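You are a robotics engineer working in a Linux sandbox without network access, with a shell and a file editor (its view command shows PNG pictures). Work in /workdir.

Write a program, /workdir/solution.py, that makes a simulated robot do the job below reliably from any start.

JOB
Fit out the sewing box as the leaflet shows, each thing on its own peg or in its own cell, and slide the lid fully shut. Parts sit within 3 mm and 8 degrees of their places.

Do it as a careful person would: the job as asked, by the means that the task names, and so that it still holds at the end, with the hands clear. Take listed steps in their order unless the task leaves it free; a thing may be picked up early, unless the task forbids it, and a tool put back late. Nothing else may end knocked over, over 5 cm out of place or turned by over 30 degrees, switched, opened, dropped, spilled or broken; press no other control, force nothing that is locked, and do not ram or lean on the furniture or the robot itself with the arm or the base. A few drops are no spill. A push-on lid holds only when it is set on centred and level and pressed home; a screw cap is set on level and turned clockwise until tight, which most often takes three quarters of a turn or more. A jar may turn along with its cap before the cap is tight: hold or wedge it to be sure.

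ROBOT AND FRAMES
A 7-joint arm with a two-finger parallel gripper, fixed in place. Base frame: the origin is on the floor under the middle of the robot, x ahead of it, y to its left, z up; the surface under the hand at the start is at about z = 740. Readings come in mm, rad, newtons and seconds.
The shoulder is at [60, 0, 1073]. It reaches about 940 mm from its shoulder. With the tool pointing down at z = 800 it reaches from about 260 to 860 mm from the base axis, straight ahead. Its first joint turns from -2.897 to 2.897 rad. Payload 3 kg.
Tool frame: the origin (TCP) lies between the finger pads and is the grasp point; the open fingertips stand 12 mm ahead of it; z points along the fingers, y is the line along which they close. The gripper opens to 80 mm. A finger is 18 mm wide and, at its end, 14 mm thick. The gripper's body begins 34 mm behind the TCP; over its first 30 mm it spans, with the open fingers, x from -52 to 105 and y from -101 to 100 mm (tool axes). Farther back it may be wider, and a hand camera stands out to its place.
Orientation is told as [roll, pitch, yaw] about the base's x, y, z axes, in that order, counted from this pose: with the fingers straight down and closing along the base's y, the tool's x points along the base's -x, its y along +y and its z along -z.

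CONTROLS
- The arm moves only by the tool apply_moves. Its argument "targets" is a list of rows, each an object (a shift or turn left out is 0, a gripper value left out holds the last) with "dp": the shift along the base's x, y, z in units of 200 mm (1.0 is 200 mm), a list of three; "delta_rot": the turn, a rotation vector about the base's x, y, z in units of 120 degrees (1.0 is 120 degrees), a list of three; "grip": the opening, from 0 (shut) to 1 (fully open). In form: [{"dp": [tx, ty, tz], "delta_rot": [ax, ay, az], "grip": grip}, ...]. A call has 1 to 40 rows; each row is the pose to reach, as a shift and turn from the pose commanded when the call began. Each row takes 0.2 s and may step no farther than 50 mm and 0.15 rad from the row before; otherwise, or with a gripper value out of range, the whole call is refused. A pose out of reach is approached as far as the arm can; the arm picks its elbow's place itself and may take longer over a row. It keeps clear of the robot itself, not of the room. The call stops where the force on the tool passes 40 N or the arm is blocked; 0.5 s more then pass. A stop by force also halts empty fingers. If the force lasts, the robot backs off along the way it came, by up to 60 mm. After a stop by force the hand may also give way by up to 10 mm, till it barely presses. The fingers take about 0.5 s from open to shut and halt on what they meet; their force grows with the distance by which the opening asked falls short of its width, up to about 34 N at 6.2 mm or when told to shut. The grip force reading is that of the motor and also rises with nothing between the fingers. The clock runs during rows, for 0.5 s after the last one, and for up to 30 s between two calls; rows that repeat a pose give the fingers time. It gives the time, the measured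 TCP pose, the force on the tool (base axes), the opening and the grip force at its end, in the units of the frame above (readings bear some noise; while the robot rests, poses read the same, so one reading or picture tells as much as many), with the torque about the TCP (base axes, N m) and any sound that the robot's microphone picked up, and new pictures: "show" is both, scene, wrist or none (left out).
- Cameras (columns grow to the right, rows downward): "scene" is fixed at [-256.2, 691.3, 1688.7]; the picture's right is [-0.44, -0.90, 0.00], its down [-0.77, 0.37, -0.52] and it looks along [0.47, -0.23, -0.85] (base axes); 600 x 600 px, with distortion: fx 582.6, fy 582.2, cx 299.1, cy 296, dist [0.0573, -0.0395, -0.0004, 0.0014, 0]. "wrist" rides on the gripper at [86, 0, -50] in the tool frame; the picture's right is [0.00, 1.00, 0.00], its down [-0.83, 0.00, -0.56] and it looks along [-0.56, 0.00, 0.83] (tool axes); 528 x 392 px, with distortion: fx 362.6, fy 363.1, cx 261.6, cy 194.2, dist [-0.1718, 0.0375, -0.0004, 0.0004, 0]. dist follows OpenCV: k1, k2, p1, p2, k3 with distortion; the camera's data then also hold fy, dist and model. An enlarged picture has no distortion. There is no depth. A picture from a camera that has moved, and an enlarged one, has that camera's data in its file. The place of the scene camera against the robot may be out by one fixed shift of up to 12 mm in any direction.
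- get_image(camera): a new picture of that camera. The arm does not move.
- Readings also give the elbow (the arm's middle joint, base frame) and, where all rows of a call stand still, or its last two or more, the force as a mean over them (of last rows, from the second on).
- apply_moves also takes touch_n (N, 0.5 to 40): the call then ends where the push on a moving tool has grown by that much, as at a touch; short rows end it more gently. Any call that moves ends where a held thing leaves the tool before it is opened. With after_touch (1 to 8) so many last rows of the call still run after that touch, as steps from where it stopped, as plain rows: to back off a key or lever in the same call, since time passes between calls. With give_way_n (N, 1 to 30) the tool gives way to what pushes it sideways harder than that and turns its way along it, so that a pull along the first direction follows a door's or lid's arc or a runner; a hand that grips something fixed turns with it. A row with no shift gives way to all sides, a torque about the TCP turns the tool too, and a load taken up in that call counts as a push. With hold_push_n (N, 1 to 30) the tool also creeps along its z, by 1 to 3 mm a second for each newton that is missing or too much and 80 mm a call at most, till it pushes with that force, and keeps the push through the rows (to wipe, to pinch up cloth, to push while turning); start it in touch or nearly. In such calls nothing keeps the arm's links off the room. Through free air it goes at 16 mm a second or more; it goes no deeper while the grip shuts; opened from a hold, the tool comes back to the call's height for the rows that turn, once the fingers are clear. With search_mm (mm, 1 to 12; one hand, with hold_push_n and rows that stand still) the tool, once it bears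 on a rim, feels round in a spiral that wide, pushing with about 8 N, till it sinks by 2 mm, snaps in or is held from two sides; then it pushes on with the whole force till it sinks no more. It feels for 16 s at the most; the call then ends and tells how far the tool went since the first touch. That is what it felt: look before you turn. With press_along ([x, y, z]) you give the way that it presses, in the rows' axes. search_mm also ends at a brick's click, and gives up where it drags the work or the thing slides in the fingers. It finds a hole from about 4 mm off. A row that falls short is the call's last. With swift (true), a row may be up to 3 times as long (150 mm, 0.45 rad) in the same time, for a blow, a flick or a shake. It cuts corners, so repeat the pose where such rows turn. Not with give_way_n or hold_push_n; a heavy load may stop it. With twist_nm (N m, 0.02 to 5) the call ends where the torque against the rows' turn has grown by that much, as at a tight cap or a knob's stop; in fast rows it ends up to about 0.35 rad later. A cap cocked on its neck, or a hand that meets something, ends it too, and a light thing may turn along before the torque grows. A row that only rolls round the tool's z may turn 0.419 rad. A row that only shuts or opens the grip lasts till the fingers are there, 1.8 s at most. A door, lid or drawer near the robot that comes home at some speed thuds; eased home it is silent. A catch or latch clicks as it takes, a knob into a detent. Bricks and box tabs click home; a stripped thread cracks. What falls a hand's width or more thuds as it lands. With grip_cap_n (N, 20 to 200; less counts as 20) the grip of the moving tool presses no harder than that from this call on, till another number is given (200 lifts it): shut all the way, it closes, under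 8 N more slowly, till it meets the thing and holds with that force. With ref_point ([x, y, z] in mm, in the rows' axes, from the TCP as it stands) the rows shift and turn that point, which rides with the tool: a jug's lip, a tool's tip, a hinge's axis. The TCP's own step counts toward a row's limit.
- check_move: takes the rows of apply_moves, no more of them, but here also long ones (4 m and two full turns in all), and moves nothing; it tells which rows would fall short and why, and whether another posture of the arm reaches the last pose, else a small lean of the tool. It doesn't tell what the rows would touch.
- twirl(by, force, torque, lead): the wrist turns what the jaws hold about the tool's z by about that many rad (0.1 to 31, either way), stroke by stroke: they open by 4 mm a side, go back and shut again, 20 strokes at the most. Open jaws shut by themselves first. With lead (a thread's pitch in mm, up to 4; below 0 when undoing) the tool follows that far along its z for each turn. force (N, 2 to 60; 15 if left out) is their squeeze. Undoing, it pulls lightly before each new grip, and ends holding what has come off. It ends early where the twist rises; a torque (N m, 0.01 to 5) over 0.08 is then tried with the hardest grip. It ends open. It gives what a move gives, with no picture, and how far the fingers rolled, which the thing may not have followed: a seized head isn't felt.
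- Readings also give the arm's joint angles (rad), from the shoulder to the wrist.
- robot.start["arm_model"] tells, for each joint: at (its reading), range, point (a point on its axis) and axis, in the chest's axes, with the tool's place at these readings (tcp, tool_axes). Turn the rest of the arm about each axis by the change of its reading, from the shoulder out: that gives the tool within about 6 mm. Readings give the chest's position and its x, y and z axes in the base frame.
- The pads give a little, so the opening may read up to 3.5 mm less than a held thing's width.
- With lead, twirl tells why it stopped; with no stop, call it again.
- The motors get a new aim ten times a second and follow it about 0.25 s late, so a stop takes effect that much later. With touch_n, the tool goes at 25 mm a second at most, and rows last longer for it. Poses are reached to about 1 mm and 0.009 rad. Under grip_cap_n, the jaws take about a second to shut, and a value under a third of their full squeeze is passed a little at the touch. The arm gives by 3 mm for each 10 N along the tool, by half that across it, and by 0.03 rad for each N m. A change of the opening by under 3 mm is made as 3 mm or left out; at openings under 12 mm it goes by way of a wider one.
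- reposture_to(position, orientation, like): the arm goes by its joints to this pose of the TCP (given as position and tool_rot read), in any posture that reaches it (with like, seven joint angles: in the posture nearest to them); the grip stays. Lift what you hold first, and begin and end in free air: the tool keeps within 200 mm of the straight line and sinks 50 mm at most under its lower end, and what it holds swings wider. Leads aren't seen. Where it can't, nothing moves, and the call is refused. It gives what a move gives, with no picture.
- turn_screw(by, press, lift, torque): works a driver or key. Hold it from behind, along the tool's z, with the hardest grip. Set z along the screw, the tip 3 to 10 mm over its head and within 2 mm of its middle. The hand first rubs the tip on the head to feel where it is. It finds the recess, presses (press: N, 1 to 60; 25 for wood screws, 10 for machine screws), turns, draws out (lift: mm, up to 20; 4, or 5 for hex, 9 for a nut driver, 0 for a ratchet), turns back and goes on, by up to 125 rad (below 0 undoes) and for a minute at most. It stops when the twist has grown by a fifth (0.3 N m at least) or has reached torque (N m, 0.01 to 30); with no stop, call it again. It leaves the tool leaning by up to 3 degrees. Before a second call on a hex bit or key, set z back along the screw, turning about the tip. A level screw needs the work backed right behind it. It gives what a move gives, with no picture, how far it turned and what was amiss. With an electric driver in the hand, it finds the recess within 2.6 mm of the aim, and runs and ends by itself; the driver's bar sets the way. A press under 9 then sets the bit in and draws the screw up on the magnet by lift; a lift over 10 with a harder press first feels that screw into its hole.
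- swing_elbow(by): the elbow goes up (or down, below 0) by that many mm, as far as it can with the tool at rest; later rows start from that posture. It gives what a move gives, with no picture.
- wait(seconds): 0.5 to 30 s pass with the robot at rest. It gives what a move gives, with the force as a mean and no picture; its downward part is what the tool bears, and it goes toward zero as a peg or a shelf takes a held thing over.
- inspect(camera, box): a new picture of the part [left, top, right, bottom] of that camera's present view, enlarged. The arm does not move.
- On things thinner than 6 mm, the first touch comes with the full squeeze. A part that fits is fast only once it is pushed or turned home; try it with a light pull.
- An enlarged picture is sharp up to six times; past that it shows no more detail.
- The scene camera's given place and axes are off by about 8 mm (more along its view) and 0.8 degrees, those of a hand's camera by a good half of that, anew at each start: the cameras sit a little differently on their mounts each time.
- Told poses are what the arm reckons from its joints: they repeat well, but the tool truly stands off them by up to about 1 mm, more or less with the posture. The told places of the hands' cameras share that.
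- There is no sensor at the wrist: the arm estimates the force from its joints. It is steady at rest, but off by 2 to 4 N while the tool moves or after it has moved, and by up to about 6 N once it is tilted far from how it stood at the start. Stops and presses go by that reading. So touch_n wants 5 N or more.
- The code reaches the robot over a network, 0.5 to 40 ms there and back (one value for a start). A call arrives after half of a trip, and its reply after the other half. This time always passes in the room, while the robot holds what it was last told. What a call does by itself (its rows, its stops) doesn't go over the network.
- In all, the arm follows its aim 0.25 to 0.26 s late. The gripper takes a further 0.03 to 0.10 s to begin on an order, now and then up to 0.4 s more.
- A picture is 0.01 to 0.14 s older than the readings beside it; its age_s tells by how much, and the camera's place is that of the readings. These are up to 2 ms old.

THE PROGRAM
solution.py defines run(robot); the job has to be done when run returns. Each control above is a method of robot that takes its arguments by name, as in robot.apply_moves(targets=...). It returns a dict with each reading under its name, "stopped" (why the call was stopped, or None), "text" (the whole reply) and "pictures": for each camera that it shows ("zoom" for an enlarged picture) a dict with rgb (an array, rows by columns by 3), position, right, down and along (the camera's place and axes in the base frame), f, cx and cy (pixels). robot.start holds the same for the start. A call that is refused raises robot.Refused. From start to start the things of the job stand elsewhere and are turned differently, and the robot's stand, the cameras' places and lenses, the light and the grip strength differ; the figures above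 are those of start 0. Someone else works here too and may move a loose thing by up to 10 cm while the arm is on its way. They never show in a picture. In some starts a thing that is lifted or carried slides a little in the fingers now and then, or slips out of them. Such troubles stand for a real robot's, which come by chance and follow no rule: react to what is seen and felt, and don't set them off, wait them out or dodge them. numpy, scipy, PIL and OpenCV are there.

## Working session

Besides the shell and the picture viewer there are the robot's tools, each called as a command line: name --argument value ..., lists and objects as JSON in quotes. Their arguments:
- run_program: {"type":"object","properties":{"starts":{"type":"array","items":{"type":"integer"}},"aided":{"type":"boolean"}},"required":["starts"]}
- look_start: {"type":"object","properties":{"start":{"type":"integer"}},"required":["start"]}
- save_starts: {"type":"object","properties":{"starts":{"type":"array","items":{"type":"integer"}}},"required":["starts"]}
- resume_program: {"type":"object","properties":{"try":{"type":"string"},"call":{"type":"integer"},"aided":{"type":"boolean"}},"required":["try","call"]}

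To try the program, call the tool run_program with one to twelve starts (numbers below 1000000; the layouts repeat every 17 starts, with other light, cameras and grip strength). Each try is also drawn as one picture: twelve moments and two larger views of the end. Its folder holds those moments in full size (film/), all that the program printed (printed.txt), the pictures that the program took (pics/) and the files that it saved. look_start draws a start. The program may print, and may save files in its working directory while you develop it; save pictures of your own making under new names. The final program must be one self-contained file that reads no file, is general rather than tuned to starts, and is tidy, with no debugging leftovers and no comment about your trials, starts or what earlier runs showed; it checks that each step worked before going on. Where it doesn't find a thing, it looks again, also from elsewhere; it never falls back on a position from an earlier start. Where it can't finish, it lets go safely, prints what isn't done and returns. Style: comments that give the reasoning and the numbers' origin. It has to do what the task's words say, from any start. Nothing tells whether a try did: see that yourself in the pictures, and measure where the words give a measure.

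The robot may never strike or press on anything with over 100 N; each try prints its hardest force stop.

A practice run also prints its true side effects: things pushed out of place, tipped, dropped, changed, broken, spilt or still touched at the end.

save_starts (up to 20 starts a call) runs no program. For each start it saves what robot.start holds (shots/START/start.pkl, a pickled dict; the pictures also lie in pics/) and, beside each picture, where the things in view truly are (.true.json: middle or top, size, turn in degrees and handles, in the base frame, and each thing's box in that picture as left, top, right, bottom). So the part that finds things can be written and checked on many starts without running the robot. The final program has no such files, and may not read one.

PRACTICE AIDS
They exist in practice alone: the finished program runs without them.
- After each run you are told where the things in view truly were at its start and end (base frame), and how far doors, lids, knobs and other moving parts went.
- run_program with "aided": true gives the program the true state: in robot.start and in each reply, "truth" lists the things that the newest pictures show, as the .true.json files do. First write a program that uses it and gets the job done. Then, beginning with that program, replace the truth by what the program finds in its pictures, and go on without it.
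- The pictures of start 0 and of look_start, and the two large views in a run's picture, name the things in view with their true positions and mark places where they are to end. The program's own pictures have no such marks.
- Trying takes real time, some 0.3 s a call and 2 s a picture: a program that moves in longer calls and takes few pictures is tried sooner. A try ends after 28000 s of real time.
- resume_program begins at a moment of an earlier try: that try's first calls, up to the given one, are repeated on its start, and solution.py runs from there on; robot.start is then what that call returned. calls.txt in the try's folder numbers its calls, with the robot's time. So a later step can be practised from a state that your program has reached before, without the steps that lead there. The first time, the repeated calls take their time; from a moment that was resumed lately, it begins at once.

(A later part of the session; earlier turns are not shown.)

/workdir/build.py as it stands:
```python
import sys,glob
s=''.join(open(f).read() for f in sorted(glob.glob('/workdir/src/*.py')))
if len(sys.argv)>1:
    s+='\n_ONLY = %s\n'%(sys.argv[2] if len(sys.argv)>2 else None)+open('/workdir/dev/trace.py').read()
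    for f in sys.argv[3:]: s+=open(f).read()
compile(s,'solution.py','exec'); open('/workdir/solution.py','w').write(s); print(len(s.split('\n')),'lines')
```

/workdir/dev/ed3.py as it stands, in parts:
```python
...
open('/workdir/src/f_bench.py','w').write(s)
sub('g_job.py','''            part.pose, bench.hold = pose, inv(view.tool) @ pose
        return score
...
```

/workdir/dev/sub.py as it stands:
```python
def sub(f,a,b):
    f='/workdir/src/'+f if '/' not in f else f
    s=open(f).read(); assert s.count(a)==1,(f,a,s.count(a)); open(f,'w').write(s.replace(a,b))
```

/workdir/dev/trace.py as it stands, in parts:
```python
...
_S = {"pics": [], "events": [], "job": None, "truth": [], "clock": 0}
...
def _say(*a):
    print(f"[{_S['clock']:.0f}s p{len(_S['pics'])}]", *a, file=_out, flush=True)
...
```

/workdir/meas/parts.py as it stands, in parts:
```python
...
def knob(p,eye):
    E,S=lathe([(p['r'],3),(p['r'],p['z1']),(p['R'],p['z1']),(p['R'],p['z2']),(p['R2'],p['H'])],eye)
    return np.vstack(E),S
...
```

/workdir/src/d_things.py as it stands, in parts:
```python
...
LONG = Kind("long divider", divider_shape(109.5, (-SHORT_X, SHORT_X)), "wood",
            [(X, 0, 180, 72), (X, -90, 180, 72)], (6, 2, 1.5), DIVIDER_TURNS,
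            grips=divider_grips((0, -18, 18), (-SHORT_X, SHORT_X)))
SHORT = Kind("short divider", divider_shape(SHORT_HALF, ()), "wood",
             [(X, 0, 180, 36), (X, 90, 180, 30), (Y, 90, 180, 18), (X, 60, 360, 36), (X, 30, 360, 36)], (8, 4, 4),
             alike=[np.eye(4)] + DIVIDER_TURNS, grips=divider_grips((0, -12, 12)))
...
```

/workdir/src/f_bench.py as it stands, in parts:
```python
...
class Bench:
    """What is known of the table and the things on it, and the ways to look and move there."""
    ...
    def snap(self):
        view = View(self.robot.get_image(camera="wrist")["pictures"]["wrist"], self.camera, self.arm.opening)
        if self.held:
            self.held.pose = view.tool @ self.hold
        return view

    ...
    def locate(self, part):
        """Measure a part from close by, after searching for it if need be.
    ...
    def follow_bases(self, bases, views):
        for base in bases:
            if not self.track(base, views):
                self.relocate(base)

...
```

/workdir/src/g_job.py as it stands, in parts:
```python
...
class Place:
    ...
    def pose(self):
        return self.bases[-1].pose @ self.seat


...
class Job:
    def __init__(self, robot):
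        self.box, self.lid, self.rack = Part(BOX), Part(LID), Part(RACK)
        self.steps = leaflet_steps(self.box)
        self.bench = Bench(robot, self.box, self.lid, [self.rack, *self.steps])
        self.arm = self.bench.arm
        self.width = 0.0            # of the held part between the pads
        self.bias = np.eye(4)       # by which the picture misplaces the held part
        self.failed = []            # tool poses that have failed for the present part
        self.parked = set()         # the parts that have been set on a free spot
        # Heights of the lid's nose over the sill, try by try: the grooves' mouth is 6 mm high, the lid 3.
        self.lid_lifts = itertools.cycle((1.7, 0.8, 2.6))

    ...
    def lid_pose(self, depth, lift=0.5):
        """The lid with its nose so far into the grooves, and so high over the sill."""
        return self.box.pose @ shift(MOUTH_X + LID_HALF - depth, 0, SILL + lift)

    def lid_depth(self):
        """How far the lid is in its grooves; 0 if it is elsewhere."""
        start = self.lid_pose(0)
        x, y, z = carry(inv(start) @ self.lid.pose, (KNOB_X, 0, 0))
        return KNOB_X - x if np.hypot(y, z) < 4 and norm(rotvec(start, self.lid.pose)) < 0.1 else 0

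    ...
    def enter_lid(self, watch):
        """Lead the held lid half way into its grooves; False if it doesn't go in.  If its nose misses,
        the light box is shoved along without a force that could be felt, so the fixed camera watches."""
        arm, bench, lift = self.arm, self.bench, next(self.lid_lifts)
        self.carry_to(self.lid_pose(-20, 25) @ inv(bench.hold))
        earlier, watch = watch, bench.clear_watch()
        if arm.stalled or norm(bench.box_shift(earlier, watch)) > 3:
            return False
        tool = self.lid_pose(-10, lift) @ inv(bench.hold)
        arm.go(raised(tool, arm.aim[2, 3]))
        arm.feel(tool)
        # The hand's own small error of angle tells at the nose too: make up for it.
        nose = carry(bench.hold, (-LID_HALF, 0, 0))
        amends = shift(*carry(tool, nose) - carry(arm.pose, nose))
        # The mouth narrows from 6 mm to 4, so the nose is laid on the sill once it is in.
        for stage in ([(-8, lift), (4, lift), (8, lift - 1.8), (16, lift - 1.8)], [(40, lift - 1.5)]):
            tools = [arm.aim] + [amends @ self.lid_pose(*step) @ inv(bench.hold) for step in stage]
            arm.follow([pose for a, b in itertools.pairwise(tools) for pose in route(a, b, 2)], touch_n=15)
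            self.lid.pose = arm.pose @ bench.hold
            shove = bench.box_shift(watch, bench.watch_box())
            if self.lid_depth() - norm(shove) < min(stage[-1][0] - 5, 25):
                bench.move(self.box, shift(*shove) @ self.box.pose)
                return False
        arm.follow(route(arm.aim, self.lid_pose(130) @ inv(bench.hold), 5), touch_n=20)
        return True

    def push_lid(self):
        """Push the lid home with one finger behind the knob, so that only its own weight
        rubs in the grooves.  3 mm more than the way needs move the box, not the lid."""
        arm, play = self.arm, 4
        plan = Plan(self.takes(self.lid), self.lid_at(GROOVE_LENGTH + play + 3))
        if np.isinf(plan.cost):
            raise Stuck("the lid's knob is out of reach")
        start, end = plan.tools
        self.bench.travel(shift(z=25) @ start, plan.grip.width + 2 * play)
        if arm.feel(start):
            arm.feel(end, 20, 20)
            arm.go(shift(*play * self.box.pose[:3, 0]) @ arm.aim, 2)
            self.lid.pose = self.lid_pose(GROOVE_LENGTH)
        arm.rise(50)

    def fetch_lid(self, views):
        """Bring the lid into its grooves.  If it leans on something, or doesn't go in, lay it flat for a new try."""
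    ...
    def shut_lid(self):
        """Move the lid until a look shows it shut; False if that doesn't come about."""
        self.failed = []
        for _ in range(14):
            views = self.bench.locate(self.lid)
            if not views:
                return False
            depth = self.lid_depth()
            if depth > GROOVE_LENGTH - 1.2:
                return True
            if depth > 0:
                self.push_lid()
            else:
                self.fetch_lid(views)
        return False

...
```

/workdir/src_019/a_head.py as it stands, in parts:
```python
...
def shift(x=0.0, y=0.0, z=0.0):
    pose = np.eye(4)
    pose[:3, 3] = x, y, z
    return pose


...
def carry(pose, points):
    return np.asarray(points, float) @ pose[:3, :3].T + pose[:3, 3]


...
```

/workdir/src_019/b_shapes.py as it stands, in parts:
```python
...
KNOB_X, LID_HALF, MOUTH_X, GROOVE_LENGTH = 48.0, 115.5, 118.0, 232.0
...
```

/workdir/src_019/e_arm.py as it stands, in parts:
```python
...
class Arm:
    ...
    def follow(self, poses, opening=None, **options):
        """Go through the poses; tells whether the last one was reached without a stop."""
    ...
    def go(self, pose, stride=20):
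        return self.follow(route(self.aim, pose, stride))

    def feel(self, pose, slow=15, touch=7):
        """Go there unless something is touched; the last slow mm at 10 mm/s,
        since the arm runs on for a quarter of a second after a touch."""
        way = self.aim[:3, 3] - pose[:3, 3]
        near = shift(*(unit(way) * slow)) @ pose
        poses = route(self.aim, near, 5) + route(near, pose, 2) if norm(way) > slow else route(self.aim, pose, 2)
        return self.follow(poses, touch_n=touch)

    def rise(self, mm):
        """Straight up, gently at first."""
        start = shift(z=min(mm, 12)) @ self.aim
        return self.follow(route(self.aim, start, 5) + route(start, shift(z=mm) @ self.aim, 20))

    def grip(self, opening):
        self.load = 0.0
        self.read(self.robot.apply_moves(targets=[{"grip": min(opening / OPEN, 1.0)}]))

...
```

View /workdir/v/a.png

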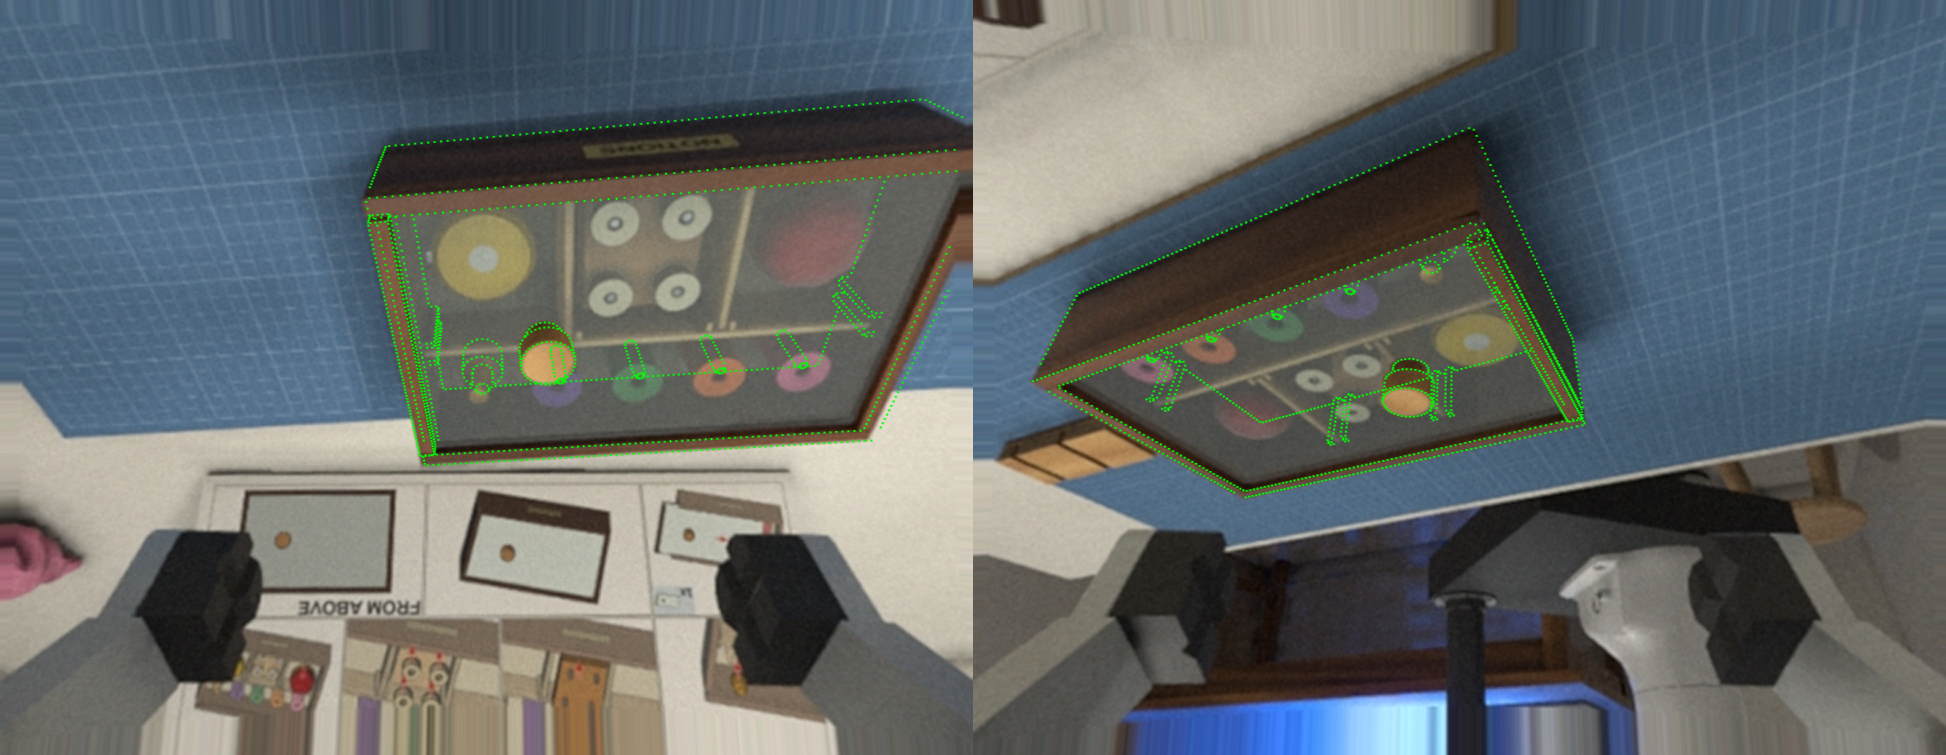

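```bash
cd /workdir/dev && cat > e1.py <<'EOF'
from sub import sub
sub('g_job.py','''        for stage in ([(-8, lift), (4, lift), (8, lift - 1.8), (16, lift - 1.8)], [(40, lift - 1.5)]):''','''        for stage in ([(-8, lift), (4, lift), (8, lift - 1.8)], [(20, lift - 1.8)], [(40, lift - 1.5)]):''')
sub('g_job.py','''        rubs in the grooves.  3 mm more than the way needs move the box, not the lid."""''','''        rubs in the grooves.  3 mm more than the way needs move the box, not the lid.
        Tells whether the finger got behind the knob."""''')
sub('g_job.py','''        if arm.feel(start):
            arm.feel(end, 20, 20)
            arm.go(shift(*play * self.box.pose[:3, 0]) @ arm.aim, 2)
            self.lid.pose = self.lid_pose(GROOVE_LENGTH)
        arm.rise(50)
''','''        if behind := arm.feel(start):
            arm.feel(end, 20, 20)
            arm.go(shift(*play * self.box.pose[:3, 0]) @ arm.aim, 2)
            self.lid.pose = self.lid_pose(GROOVE_LENGTH)
        arm.rise(50)
        return behind
''')
sub('g_job.py','''        self.failed = []
        for _ in range(14):
            views = self.bench.locate(self.lid)''','''        self.failed, pushed_from = [], np.inf
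        for _ in range(14):
            views = self.bench.locate(self.lid)''')
sub('g_job.py','''            if depth > 0:
                self.push_lid()
            else:
                self.fetch_lid(views)
''','''            # A lid that a push hasn't moved is against a stop, and more would only shove the box.
            # The depth can read 2 mm short; past the end wall's face, 4 mm before it, only the end is left.
            if abs(depth - pushed_from) < 1.5:
                return depth > GROOVE_LENGTH - 3.5
            if depth == 0:
                self.fetch_lid(views)
            elif self.push_lid():
                pushed_from = depth
''')
EOF
python3 e1.py; cd ..; python3 dev/sm.py '027_start5[1-6]' | grep -v -e "lid" -e "watch" -e " tab " -e "end cpu" -e recheck | cut -c1-160 | head -150
```

```text
== 027_start51
   ok: lon 59/50 0.5, sho 45/39 0.9, sho 53/35 0.5, pin 60/59 0.7, ora 69/60 0.3, gre 62/62 0.4
[326s p52] locate purple reel fit0.64 [204.5 83.6 18.2] tilt 0 yaw -0 | e [0. -2. -0.2] tilt 0 yaw 133.0
[326s p52] plan True cost 3.0 grip 0.4 w 25.9 rooms [10. 8.1] (tilt 0 spin 106 r 694) (tilt 0 spin -73 r 671)
[340s p53] STOP stopped in row 8: the held thing left the tool; the commanded pose is now the measured one [519.4, 507.7, 857.2] [0.8, 0.2, 0.2] 0.0 []
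[340s p53] DROPPED  [121.3 29.6 66.8] force [0.8, 0.2, 0.2] q [8 -6 47]
[352s p57] locate purple reel fit0.00 find0.56 fit0.63 [176.6 76.5 17.8] tilt 0 yaw 150 | e [0.2 -1.5 -0.5] tilt 0 yaw 87.0
[352s p57] plan True cost 3.0 grip 0.4 w 25.9 rooms [10. 8.1] (tilt 0 spin 103 r 687) (tilt 0 spin -73 r 671)
[366s p58] grasp False opening 40.0
   ok: pur 65/62 0.2, thi 63/38 1.0, bob 46/31 0.8, bob 67/58 0.7, bob 72/56 0.7
[563s p92] locate bobbin fit0.70 [197.7 -245.3 6.3] tilt 0 yaw -0 | e [-0.4 -1. -0.6] tilt 0 yaw 167.0
[563s p92] plan True cost 14.1 grip 4.9 w 20.2 rooms [8.9 1.4] (tilt 0 spin -89 r 365) (tilt 0 spin -64 r 600)
[578s p94] hold 0.37 moved [-0.2 0.4 0.7] turned [0.1 -0.5 -0.] w 18.2 | e [0.6 -0.3 -1.3] tilt 3 yaw -153.0
[578s p94] track box True 0.63 [351.7 570.3 747.6] -44.6
[584s p94] let go  [-0. 0.1 10.3] force [0.6, -0.2, 1.5] q [8 -8 32]
[593s p96] track box True 0.66 [351.8 569.5 748.2] -44.6
[593s p96] seat bobbin fit0.62 s0.61 HOME err 0.9 mm 0.1 deg [-0. 0. 0.9] | e [0.3 -1.1 -0.6] tilt 0 yaw -154.0
   ok: bob 67/54 1.0, tap 75/61 0.9, pin 44/53 1.0
[794s p126] locate box fit0.71 [0. -0. 29.5] tilt 0 yaw -45 | e [-0.4 -0.9 -1.1] tilt 0 yaw -45.0
[804s p129] hold 0.56 moved [-0. -0.1 -0.5] turned [0. 0.2 -0.] w 23.0 
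[809s p130] hold 0.29 moved [-0.3 -0.1 0.5] turned [0. -0. 0.] w 23.0 
[826s p133] let go  force [1.9, -0.1, -1.1] q [25 -24 37]
[866s p137] track box True 0.53 [350. 571.7 748.3] -44.5
== 027_start52
   ok: lon 66/62 0.5, sho 62/45 1.2, sho 66/48 0.9
[188s p34] locate pink reel fit0.68 [342.4 49.5 17.5] tilt 0 yaw -0 | e [-1.7 -0.2 -1.3] tilt 0 yaw -7.0
[188s p34] plan True cost 12.3 grip 4.9 w 25.9 rooms [10. 2.6] (tilt 15 spin 68 r 658) (tilt 15 spin -16 r 623)
[195s p35] grasp False opening 39.6
   ok: pin 74/70 0.5
[247s p45] locate orange reel fit0.66 [268. 115.6 3.6] tilt 90 yaw 122 | e [-1.5 0.1 -1.1] tilt 90 yaw 123.0
[247s p45] plan False cost 10.5 grip 1.5 w 25.9 rooms [4. 7.4] (tilt 22 spin -43 r 693) (tilt 53 spin -69 r 541)
[261s p47] hold 0.89 moved [0.1 0.6 0.5] turned [-0. 0.3 -0.] w 25.2 | e [-1.2 1. -0.6] tilt 165 yaw 124.0
[265s p47] let go  [326.3 -101.6 -2.3] force [-4.0, -2.8, 2.7] q [-13 23 98]
   ok: ora 85/77 0.3
[309s p55] locate green reel fit0.82 [352.9 222.5 8.5] tilt 0 yaw -0 | e [-0.9 -1. -1.4] tilt 0 yaw -94.0
[309s p55] plan True cost 12.7 grip 1.4 w 25.9 rooms [6.8 8.3] (tilt 11 spin 33 r 821) (tilt 7 spin -39 r 606)
[325s p57] hold 0.49 moved [-2. 0.9 -0.3] turned [-7.6 0.6 0.2] w 25.6 | e [-1.7 0.3 -1.5] tilt 7 yaw -138.0
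[331s p57] let go  [-0.1 0.2 17.8] force [0.6, -1.5, 0.2] q [-8 -7 21]
[339s p59] seat green reel fit0.73 s0.73 HOME err 0.4 mm 0.1 deg [0.1 0.4 -0.2] | e [-1.6 -0.3 -0.9] tilt 0 yaw -139.0
   ok: pur 79/72 0.3, thi 68/43 0.7, bob 74/42 1.0, bob 90/62 0.6, bob 82/68 0.7
[538s p91] locate bobbin fit0.65 [64.7 -282.8 -2.4] tilt 0 yaw 0 | e [-0.9 -0.1 -1.] tilt 0 yaw -59.0
[538s p91] plan False cost 17.2 grip 4.9 w 20.2 rooms [1.2 7.4] (tilt 7 spin -51 r 277) (tilt 7 spin -72 r 541)
[558s p93] hold 0.57 moved [0. 0.5 0.1] turned [-0.1 -0.1 0.] w 18.4 | e [-1.8 0.3 -1.3] tilt 1 yaw -105.0
[562s p93] let go  [270. 0.7 -21.2] force [0.5, -1.5, 1.7] q [7 -2 31]
   ok: bob 90/68 0.7, bob 78/63 0.9, tap 95/85 0.6, pin 57/56 0.7
[777s p129] locate box fit0.77 [0. -0. 29.5] tilt 0 yaw -45 | e [-0.7 0.3 -1.2] tilt 0 yaw -45.0
[786s p132] hold 0.59 moved [-0.1 -0.4 -0.3] turned [0. 0.3 -0.] w 23.0 
[792s p133] hold 0.35 moved [0.1 -0.4 0.] turned [0. -0.2 0.] w 23.0 
[809s p136] let go  force [-1.3, -2.8, -1.6] q [30 -29 33]
[818s p138] track box True 0.47 [386.9 461.4 748.1] -44.9
[851s p140] track box True 0.57 [384.7 462.5 748.3] -44.8
[872s p142] track box True 0.57 [382.6 465.3 747.9] -44.7
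[893s p144] track box True 0.60 [380.8 467.1 748.2] -44.7
[914s p146] track box True 0.58 [379. 469.2 747.8] -44.6
[935s p148] track box True 0.58 [377.1 471.3 747.8] -44.6
[957s p150] track box True 0.61 [374.9 473.3 747.5] -44.6
[978s p152] track box True 0.59 [374.1 474.3 747.7] -44.5
[999s p154] track box True 0.61 [371.9 476.8 747.7] -44.5
[1021s p156] track box True 0.59 [370.7 478.6 747.8] -44.5
[1042s p157] POSTURE reposture_to [157. 33. -111. 133. 36. 60. -16.] [56. -6. -6. 122. -0. 64. 50.] [391.2, 395.5, 1097.3] None
[1050s p158] track box True 0.58 [370.1 480. 748.6] -44.4
== 027_start53
[75s p16] locate bobbin find0.65 find0.61 find0.71 find0.79,0.75,0.75 fit0.44 find0.44 [164.4 -290.2 1.2] tilt 90 yaw 138 | e [0.5 -0.3 0.2] tilt 90 yaw -43.0
   ok: lon 61/52 0.6, sho 47/38 0.3, sho 51/40 0.8, pin 61/60 0.6, ora 67/58 0.6, gre 58/62 0.3, pur 63/61 0.2
[352s p60] locate thimble fit0.56 find0.56 [238. 152.6 2.2] tilt 0 yaw -0 | e [0.3 0.3 0.7] tilt 0 yaw 13.0
[352s p60] plan True cost 12.2 grip 1.4 w 16.5 rooms [7.5 1.4] (tilt 22 spin -50 r 821) (tilt 22 spin -91 r 700)
[357s p61] grasp False opening 30.7
   ok: thi 67/43 0.6, bob 51/34 2.2
[468s p75] drag True bobbin block [-0.4 2.1 0.]
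[474s p77] seat bobbin block fit0.35 find0.35,0.17 s0.35 HOME err 0.9 mm 1.8 deg [0.7 -0.3 -0.5] | e [0.9 -0.3 0.4] tilt 0 yaw 133.0
   ok: bob 67/54 0.7, bob 71/51 0.6
[566s p91] locate bobbin fit0.69 [-140.3 -128.7 6.4] tilt 0 yaw 0 | e [1. 0.1 -0.5] tilt 0 yaw -18.0
[566s p91] plan True cost 18.0 grip 4.9 w 20.2 rooms [7.5 1.4] (tilt 0 spin 36 r 580) (tilt 0 spin -72 r 623)
[585s p93] hold 0.29 moved [0.2 0.1 0.9] turned [0. -0.3 0.] w 17.9 | e [2. 0.1 -1.] tilt 0 yaw -133.0
[590s p93] let go  [0.4 -0.4 11.3] force [-1.9, 0.2, -0.1] q [-20 22 36]
[600s p95] seat bobbin fit0.56 find0.57 s0.55 HOME err 0.9 mm 0.1 deg [-0.2 -0.7 0.6] | e [1.1 -0.1 -0.9] tilt 0 yaw -135.0
[609s p97] locate bobbin fit0.49 find0.49 [165.6 -290.2 2.] tilt 90 yaw 137 | e [0.7 -0.6 0.4] tilt 90 yaw -43.0
[609s p97] plan False cost 3.0 grip 1.5 w 20.2 rooms [5.3 5.6] (tilt 5 spin -32 r 377) (tilt 5 spin -71 r 542)
[626s p99] hold 0.56 moved [0. -0. 0.2] turned [-0. 0.6 0.] w 17.9 | e [1.9 -0.4 -0.7] tilt 90 yaw -90.0
[630s p99] let go  [259.2 -92.1 -17.7] force [-0.9, -1.2, 0.4] q [-11 17 29]
[637s p101] locate bobbin fit0.53 find0.50 [270.2 -148.7 11.] tilt 90 yaw -92 | e [-0.2 -0.7 0.7] tilt 90 yaw -90.0
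[637s p101] plan False cost 9.7 grip 0.4 w 20.2 rooms [4. 4.5] (tilt 45 spin -73 r 545) (tilt 15 spin 20 r 539)
[655s p103] hold 0.24 moved [0.1 0.2 1.2] turned [0.2 -6.1 -0.1] w 18.2 | e [1.1 -0.3 0.2] tilt 149 yaw 64.0
[660s p103] let go  [259.2 -92.3 -16.2] force [-2.9, 1.5, 5.1] q [9 14 17]
[667s p105] locate bobbin fit0.15 find0.75 [274.2 -151.5 6.5] tilt 0 yaw 90 | e [0.7 -4.5 -4.8] tilt 143 yaw 62.0
[667s p105] plan True cost 15.3 grip 4.9 w 20.2 rooms [8.2 1.1] (tilt 0 spin 35 r 539) (tilt 0 spin -69 r 617)
[683s p107] hold 0.39 moved [0.1 0.1 0.7] turned [-0.1 -0.3 -0.] w 18.6 | e [2.1 0.4 -0.2] tilt 180 yaw -6.0
[683s p107] track box True 0.66 [462.5 531.2 748.2] -45.0
[688s p107] let go  [0.1 -0.2 11.6] force [-2.5, -0.5, 0.1] q [-5 5 34]
[698s p109] track box True 0.63 [461.2 531.8 748.4] -45.1
[698s p109] seat bobbin fit0.51 find0.51 s0.51 HOME err 0.9 mm 0.1 deg [-0.3 -0.4 0.7] | e [0.4 -0.3 -0.9] tilt 180 yaw -7.0
   ok: tap 68/68 0.7, pin 50/54 1.4
[844s p129] locate box fit0.71 [-0. 0. 29.5] tilt 0 yaw -45 | e [1.2 -0. -0.4] tilt 0 yaw -45.0
[854s p132] hold 0.55 moved [0.1 -0.5 -0.1] turned [0. 0. -0.] w 22.7 
[859s p133] hold 0.31 moved [-0. -0.2 0.3] turned [0. 0.1 0.] w 22.7 
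[876s p136] let go  force [-1.1, 0.0, -0.4] q [16 -16 41]
[884s p138] track box False 0.38 [461.2 532. 748.1] -45.1
[913s p140] track box True 0.69 [460. 533. 747.9] -45.1
== 027_start54
[71s p16] locate divider holder find0.69 find0.65 find0.56 find0.64 find0.76,0.75,0.74 fit0.61 [-249.9 -37.9 8.8] tilt 0 yaw 135 
   ok: lon 57/50 0.7, sho 47/36 0.7
[176s p30] locate short divider fit0.51 find0.51 [-199.5 -39.2 23.7] tilt 0 yaw 45 | e [-1.2 -0.8 -0.2] tilt 0 yaw 45.0
[176s p30] plan True cost 0.0 grip 0.0 w 5 rooms [8.4 10.] (tilt 0 spin -70 r 685) (tilt 0 spin -50 r 633)
[187s p32] hold 0.35 moved [-0.1 0.1 -0.2] turned [-0. -0.8 0.1] w 4.2 | e [-2.1 -0.5 -0.5] tilt 0 yaw 45.0
[200s p32] let go  [-0.1 0.4 0.2] force [0.0, -1.4, 3.5] q [-8 9 35]
[208s p34] seat short divider fit0.37 find0.37,0.22 s0.35 HOME err 0.6 mm 0.2 deg [-0.1 0.3 -0.5] | e [-1. 0.2 -0.5] tilt 0 yaw 45.0
   ok: pin 62/58 0.7, ora 68/60 0.5, gre 60/61 0.5
[334s p54] locate purple reel fit0.65 [1.2 127.3 3.4] tilt 90 yaw -38 | e [-0.2 0.5 -0.4] tilt 90 yaw -37.0
[334s p54] plan False cost 9.2 grip 4.5 w 25.9 rooms [3.4 10.] (tilt 5 spin -44 r 790) (tilt 5 spin -71 r 601)
[349s p56] hold 0.42 moved [-0. 0.1 0.8] turned [-0. 0. 0.1] w 24.7 | e [-1.1 0.3 -0.8] tilt 90 yaw -90.0
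[353s p56] let go  [244.1 -130.4 -9.4] force [0.1, -0.5, 2.0] q [-21 27 25]
[360s p58] locate purple reel fit0.58 find0.58 [286.5 -87.5 12.8] tilt 90 yaw 164 | e [-0.9 -0.3 -0.5] tilt 90 yaw -90.0
[360s p58] plan False cost 8.9 grip 0.0 w 25.9 rooms [5.9 10.] (tilt 45 spin -71 r 613) (tilt 30 spin 34 r 601)
[378s p60] hold 0.56 moved [0.1 -0. 0.1] turned [-0.1 0.1 0.1] w 25.0 | e [-0.5 0.6 -0.7] tilt 15 yaw -21.0
[382s p60] let go  [243.6 -130.6 -2.4] force [-1.0, -0.6, 2.2] q [9 44 36]
   ok: pur 61/57 0.4
[424s p68] locate thimble fit0.62 [283. 59.8 10.5] tilt 0 yaw 0 | e [-1.1 0.5 -0.7] tilt 0 yaw -127.0
[424s p68] plan True cost 9.8 grip 0.4 w 16.5 rooms [6.7 1.3] (tilt 0 spin -60 r 743) (tilt 0 spin -46 r 701)
[428s p69] grasp False opening 30.0
   ok: thi 66/35 1.0, bob 55/36 0.9
[516s p85] locate bobbin fit0.71 [215.5 -183.4 6.5] tilt 0 yaw 0 | e [-1. -0.5 -0.7] tilt 0 yaw 127.0
[516s p85] plan True cost 14.0 grip 4.9 w 20.2 rooms [6.1 1.5] (tilt 15 spin 30 r 489) (tilt 15 spin -9 r 656)
[532s p87] hold 0.30 moved [-0.1 -0. 1.7] turned [-0.1 0.1 0.] w 17.9 | e [-0.4 0.3 -1.] tilt 1 yaw 113.0
[538s p87] let go  [-0.1 0.2 11.5] force [0.7, 0.1, 1.2] q [-3 29 22]
[546s p89] seat bobbin fit0.58 find0.57 s0.57 HOME err 0.5 mm 0.1 deg [0. -0. 0.5] | e [-1. -0. -1.1] tilt 0 yaw 113.0
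[553s p91] locate bobbin fit0.72 [186.9 -60.4 6.2] tilt 0 yaw -0 | e [-0.8 0.4 -0.8] tilt 0 yaw -53.0
[553s p91] plan True cost 15.6 grip 4.9 w 20.2 rooms [6. 1.2] (tilt 15 spin 24 r 604) (tilt 15 spin -96 r 652)
[569s p93] hold 0.48 moved [0. 0.1 1.] turned [-0. 0.1 -0.] w 17.9 | e [-0.7 -0. 0.2] tilt 1 yaw -157.0
[569s p93] track box True 0.66 [459.3 532. 748.5] -45.1
[574s p93] let go  [-0.1 0.3 13.4] force [0.2, -1.2, 2.5] q [-38 31 27]
[585s p95] track box True 0.59 [459.9 531.4 748.2] -45.1
[585s p95] seat bobbin fit0.56 find0.56 s0.56 HOME err 0.7 mm 0.1 deg [-0.4 -0. 0.6] | e [-1. -0.4 -1.] tilt 0 yaw -157.0
   ok: bob 73/59 0.7, bob 72/52 0.8, tap 74/69 0.8, pin 58/51 1.2
[815s p128] locate box fit0.63 [0. 0. 29.5] tilt 0 yaw -45 | e [-0.5 0.6 -0.3] tilt 0 yaw -45.0
[825s p131] hold 0.56 moved [-0. -0.2 0.8] turned [0. 0.3 -0.] w 22.9 
[830s p132] hold 0.40 moved [-0.2 -0.1 0.3] turned [0. -0.2 0.] w 22.9 
[847s p135] let go  force [1.8, -1.4, 1.1] q [6 -6 41]
[854s p137] track box False 0.29 [459.5 531.6 748.2] -45.2
[882s p139] track box True 0.46 [459. 532.4 748.] -45.1
== 027_start55
[73s p16] locate divider holder find0.68 find0.67 find0.58 find0.81,0.78,0.77 fit0.58 find0.58 [-250.1 -38.2 8.8] tilt 0 yaw 135 
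[81s p18] locate bobbin fit0.36 find0.37 [342.1 -281.2 1.3] tilt 90 yaw 130 | e [-0.8 -0.3 0.5] tilt 90 yaw -51.0
   ok: lon 54/48 0.6, sho 45/32 0.4, sho 50/35 0.4, pin 60/43 0.5, ora 54/60 0.3, gre 68/62 0.4
[338s p56] locate purple reel fit0.61 [343.8 185. 8.4] tilt 0 yaw -0 | e [-0.5 -1.2 -0.9] tilt 0 yaw 65.0
[338s p56] plan False cost 10.1 grip 0.4 w 25.9 rooms [5.8 10.] (tilt 23 spin -11 r 844) (tilt 22 spin 21 r 554)
[354s p58] hold 0.48 moved [-1. 0.1 0.7] turned [-5.2 -0.5 -0.] w 24.9 | e [-1. -1.6 -0.7] tilt 5 yaw 95.0
[358s p58] let go  [199. -132. -5.5] force [-1.8, -0.8, 6.4] q [27 31 9]
   ok: pur 65/62 0.4, thi 56/36 0.7, bob 54/35 1.5, bob 73/57 0.8, bob 66/48 0.9, bob 72/53 0.9
[598s p96] locate bobbin fit0.45 find0.44 [341.6 -281.3 -0.1] tilt 90 yaw 131 | e [-0.4 0.2 -0.6] tilt 90 yaw -51.0
[598s p96] plan False cost 5.1 grip 4.0 w 11.7 rooms [4.6 10.] (tilt 0 spin -97 r 443) (tilt 0 spin -37 r 539)
```

```bash
cd /workdir/dev && cat > e1.py <<'EOF'
from sub import sub
sub('g_job.py','''            depth = self.lid_depth()
            if depth > GROOVE_LENGTH - 1.2:''','''            if np.isfinite(pushed_from):
                self.bench.follow_bases([self.box], views)
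            depth = self.lid_depth()
            if depth > GROOVE_LENGTH - 1.2:''')
EOF
python3 e1.py; cd ..; for s in 55 56 57 58 59 60 61 62; do echo "== $s"; grep -h -e STOP -e POSTURE -e DROPPED -e "False" -e sound runs/027_start$s/trace.txt | grep -v -e "final=False" -e "grasp False" | sed 's/  */ /g' | cut -c1-200; grep -h "hold 0.[01]" runs/027_start$s/trace.txt | sed 's/  */ /g' | cut -c1-150; done; cat runs/027_start*/trace.txt | grep "lid depth 1[45]" | sed 's/  */ /g'
```

```text
== 55
== 56
[637s p103] track box False 0.13 [386.8 604.8 748.3] -53.8
== 57
[1120s p178] track box False 0.23 [460.7 532.4 748.9] -45.5
== 58
[860s p139] track box False 0.30 [813.3 123. 748.5] -92.8
== 59
[699s p110] STOP stopped in row 12: the force on the tool changed by as much as was asked; the commanded pose now lies on the r [538.9, 321.3, 766.5] [-0.4, 2.0, 1.6] 18.3 []
== 60
[335s p53] STOP stopped in row 12: the held thing left the tool; the commanded pose is now the measured one [518.4, 529.7, 856.2] [0.9, -0.4, -0.1] 0.0 []
[335s p53] DROPPED off home [-0.2 0.2 65.6] force [0.9, -0.4, -0.1] q [-11 20 27]
== 61
[883s p140] STOP stopped in row 3: the held thing left the tool; the commanded pose is now the measured one [531.0, 240.8, 843.1] [-0.4, 1.2, -0.8] 0.0 []
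[883s p140] DROPPED off home force [-0.4, 1.2, -0.8] q [-40 30 34]
[921s p146] POSTURE reposture_to [ 144. 31. -123. 140. 34. 60. -60.] [ 36. -14. -0. 139. 0. 54. 36.] [425.4, 268.5, 1035.4] None
== 62
[299s p48] STOP stopped in row 17: the force on the tool changed by as much as was asked; the commanded pose now lies on the r [391.2, 671.4, 815.0] [-0.7, 0.0, -0.3] 24.5 []
[800s p135] lid depth 15.5 [-15.5 -0. -0.1] [ 0.1 0.2 -0. ]
[867s p135] lid depth 15.5 [-15.5 0.1 0.1] [-0.1 -0.1 0.2]
[838s p134] lid depth 15.7 [-15.7 0.5 -0.7] [0.1 0.1 0.1]
[887s p142] lid depth 15.8 [-15.8 0.4 -0.3] [-0. 0. 0.1]
[828s p130] lid depth 15.7 [-15.7 -0.2 -0.5] [0.1 0.1 0. ]
[837s p132] lid depth 14.5 [-14.5 -1.2 -0.9] [ 0. -0.2 -0.2]
```

```bash
cd /workdir; sed -n '/^\[8[6-9][0-9]s/,$p' runs/027_start61/trace.txt | sed 's/  */ /g' | cut -c1-170 | head -24; echo; grep -B6 -A8 "track box False" runs/027_start56/trace.txt | sed 's/  */ /g' | cut -c1-190; echo;  grep -B4 -A6 "STOP" runs/027_start62/trace.txt | sed 's/  */ /g' | cut -c1-190
```

```text
[861s p135] locate lid fit0.59 find0.59 [ 225. -148.1 12.7] tilt 0 yaw -75 
[861s p135] lid depth 0.0 [ -8.5 -148.1 -49. ] [ 0. 0. -30.]
[867s p137] locate box fit0.73 [ 0. 0. 29.5] tilt 0 yaw -45 | est-true [ 0.8 -0. -1.1] tilt 0 yaw -45.0
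[881s p139] grasp True opening 23.1
[881s p140] hold 0.51 moved [-0.1 -0.4 0.2] turned [ 0. 0.5 -0. ] w 23.1 
[883s p140] STOP stopped in row 3: the held thing left the tool; the commanded pose is now the measured one [531.0, 240.8, 843.1] [-0.4, 1.2, -0.8] 0.0 []
[883s p140] DROPPED off home force [-0.4, 1.2, -0.8] q [-40 30 34]
[921s p146] POSTURE reposture_to [ 144. 31. -123. 140. 34. 60. -60.] [ 36. -14. -0. 139. 0. 54. 36.] [425.4, 268.5, 1035.4] None
[930s p148] locate lid fit0.00 find0.33 fit0.06 find0.70,0.26,0.23 fit0.70 [ 237.1 -153.6 13.1] tilt 0 yaw -75 
[930s p148] lid depth 0.0 [ 3.6 -153.6 -48.6] [ -0. 0. -29.5]
[935s p150] locate box fit0.73 [ 0. 0. 29.5] tilt 0 yaw -45 | est-true [ 0.8 0.1 -1.4] tilt 0 yaw -45.0
[949s p152] grasp True opening 23.1
[949s p153] hold 0.50 moved [-0.1 -0.4 -0.1] turned [ 0. 0.5 -0. ] w 23.1 
[953s p154] hold 0.31 moved [ 0.2 -0.3 -0.1] turned [ 0. -0.2 0. ] w 23.1 
[953s p155] watch [0.0] marks 2204 2163 force [-0.6, 1.7, -0.4]
[962s p156] watch [0.0] marks 2163 2067 force [1.2, 1.2, -1.5]
[962s p156] lid depth 16.5 [-16.5 0. -0. ] [ 0.1 0. -0.2]
[966s p157] watch [0.0] marks 2163 1916 force [1.4, 2.7, -0.1]
[966s p157] lid depth 40.8 [-40.8 -0. -0.2] [-0.2 -0.2 0.2]
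[971s p157] let go off home force [-0.1, 0.6, 0.3] q [-15 15 41]
[979s p159] track box True 0.56 [450.2 543. 747.1] -45.3
[979s p159] locate lid fit0.67 [103.9 -0.8 61.7] tilt 0 yaw -45 
[979s p159] lid depth 129.6 [-129.6 -0.8 0. ] [-0. 0. 0.1]
[1003s p161] track box True 0.63 [449.5 543.6 747.6] -45.2

[603s p97] let go off home [ 0. -0. 10.3] force [-1.1, -2.0, 0.7] q [ 12 -38 39]
[611s p99] seat bobbin fit0.55 find0.55 s0.54 HOME err 0.9 mm 0.0 deg [0.5 0.1 0.7] | est-true [ 1.7 -1. -0.9] tilt 0 yaw -63.0
[619s p101] locate bobbin fit0.68 [ 189.1 -197.6 6.1] tilt 0 yaw 0 | est-true [ 1. -1.5 -0.3] tilt 0 yaw -65.0
[619s p101] plan final=True cost 17.1 grip 4.9 w 20.2 rooms [8.7 1.5] (tilt 0 spin 25 r 436) (tilt 0 spin -58 r 654)
[632s p102] grasp True opening 19.2
[637s p103] hold 0.36 moved [0. 0.1 0.1] turned [ 0. -0.1 0. ] w 19.2 | est-true [ 1.3 -0.8 -0.3] tilt 1 yaw -135.0
[637s p103] track box False 0.13 [386.8 604.8 748.3] -53.8
[646s p105] locate box fit0.75 [-0. 0. 29.5] tilt 0 yaw -54 | est-true [ 1.9 -0.4 -0.4] tilt 0 yaw -53.0
[649s p106] hold 0.35 moved [ 0. 0.1 -0. ] turned [-0.1 0. 0. ] w 19.2 | est-true [ 1.9 -0.9 -0.6] tilt 1 yaw -135.0
[649s p106] track box True 0.45 [386.6 606. 748. ] -53.8
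[659s p106] let go off home [-0. 0.1 10.9] force [-1.3, -0.7, 0.1] q [ 3 -3 38]
[668s p108] track box True 0.64 [387.2 604.2 748.4] -53.9
[668s p108] seat bobbin fit0.64 s0.62 HOME err 0.8 mm 0.0 deg [0.2 0.1 0.7] | est-true [ 2. -1.5 -0.5] tilt 0 yaw -135.0
[677s p110] locate bobbin fit0.61 [ 201.2 -290.1 6.5] tilt 0 yaw 0 | est-true [ 1.3 -1.3 -0.1] tilt 0 yaw -120.0
[677s p110] plan final=True cost 18.5 grip 4.9 w 20.2 rooms [8. 1.4] (tilt 0 spin -82 r 343) (tilt 0 spin -86 r 639)

[281s p46] locate orange reel fit0.16 find0.67 [ 274.6 -163.7 17.2] tilt 0 yaw 120 | est-true [ 0.5 0.7 -0.1] tilt 180 yaw 88.0
[281s p46] plan final=True cost 3.0 grip 0.4 w 25.9 rooms [10. 8.1] (tilt 0 spin -66 r 511) (tilt 0 spin -78 r 750)
[289s p47] grasp True opening 24.5
[294s p48] hold 0.60 moved [-0.2 0.3 0.8] turned [0. 0.6 0. ] w 24.5 | est-true [0.2 0.6 0.6] tilt 180 yaw 103.0
[299s p48] STOP stopped in row 17: the force on the tool changed by as much as was asked; the commanded pose now lies on the r [391.2, 671.4, 815.0] [-0.7, 0.0, -0.3] 24.5 []
[300s p49] hold 0.62 moved [-0. 0.1 -0. ] turned [0. 0. 0.] w 24.5 | est-true [1. 0.6 0.2] tilt 180 yaw 103.0
[306s p49] let go off home [ 0. -0. 19.4] force [2.3, -1.2, -0.7] q [ 17 -19 53]
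[314s p51] seat orange reel fit0.66 s0.66 HOME err 0.2 mm 0.0 deg [-0.1 0.2 -0. ] | est-true [0.5 0.4 0.8] tilt 180 yaw 103.0
[322s p53] locate green reel fit0.61 [200.2 31.5 17. ] tilt 0 yaw -0 | est-true [0.8 0.9 0.1] tilt 0 yaw -168.0
[322s p53] plan final=True cost 3.1 grip 0.4 w 25.9 rooms [9. 7.9] (tilt 0 spin 105 r 700) (tilt 0 spin -60 r 737)
[333s p54] grasp True opening 24.5
```

```bash
cd /workdir; for f in runs/*/trace.txt; do awk -v f=$f '/ locate /{n=$0; sub(/.* locate /,"",n); sub(/ (fit|find).*/,"",n)} /grasp True/{g++; t=$1} /DROPPED/{print f, n, "grasp#" g, t, $0}' $f; done | sed 's/  */ /g; s/runs\///; s/\/trace.txt//; s/force.*//' | cut -c1-140; ls -d runs/*/trace.txt | wc -l;  for f in runs/0{16,17,19,27}*/trace.txt; do awk '/ locate /{n=$0; sub(/.* locate /,"",n); sub(/ (fit|find).*/,"",n)} /grasp False/{print n}' $f; done | sort | uniq -c
```

```text
017_start41 pink reel grasp#4 [208s [213s p36] DROPPED off home [-0.4 0.2 65.9] 
019_start48 orange reel grasp#6 [300s [304s p47] DROPPED off home [ 86.6 -45.5 65.5] 
026_start48 orange reel grasp#4 [218s [222s p37] DROPPED off home [359.1 -46.4 32. ] 
026_start48 orange reel grasp#5 [245s [248s p42] DROPPED off home [175.1 -3. 65.8] 
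027_start51 purple reel grasp#7 [337s [340s p53] DROPPED off home [121.3 29.6 66.8] 
027_start60 purple reel grasp#7 [330s [335s p53] DROPPED off home [-0.2 0.2 65.6] 
027_start61 box grasp#20 [881s [883s p140] DROPPED off home 
50
     62 bobbin
      1 bobbin block
      3 lid
     13 pincushion
      1 pink reel
     13 purple reel
      6 short divider
     11 tape measure
     27 thimble
```

```bash
cd /workdir && cat > dev/h_drop.py <<'EOF'

_travel, _dropped = Bench.travel, set()
def _travel_drop(self, goal, opening=None):
    part = self.held
    if part is None or part in _dropped or part.kind not in _DROP:
        return _travel(self, goal, opening)
    if "rng" not in _S: _S["rng"] = np.random.default_rng(int(self.robot.start["pictures"]["scene"]["rgb"].sum()) + _SEED)
    _dropped.add(part); share = _S["rng"].choice(_SHARES); follow = self.arm.follow
    def cut(poses, *a, **k):
        self.arm.follow = follow
        follow(poses[:max(1, int(len(poses) * share))]); _say("  HOOK drop", part.kind.name, share, carry(inv(self.box.pose), (self.arm.pose @ self.hold)[:3, 3]))
        self.arm.grip(self.arm.opening + 5); self.arm.grip(0); raise Dropped
    self.arm.follow = cut
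    return _travel(self, goal, opening)
Bench.travel = _travel_drop
Job.shut_lid = lambda self: True
EOF
cat > dev/h_a.py <<'EOF'
_DROP, _SHARES, _SEED = (LONG, SHORT), (0.1, 0.4, 0.7, 1.0), 0
EOF
python3 build.py dev "[0,1,2]" dev/h_drop.py dev/h_a.py
```

```text
2424 lines
```

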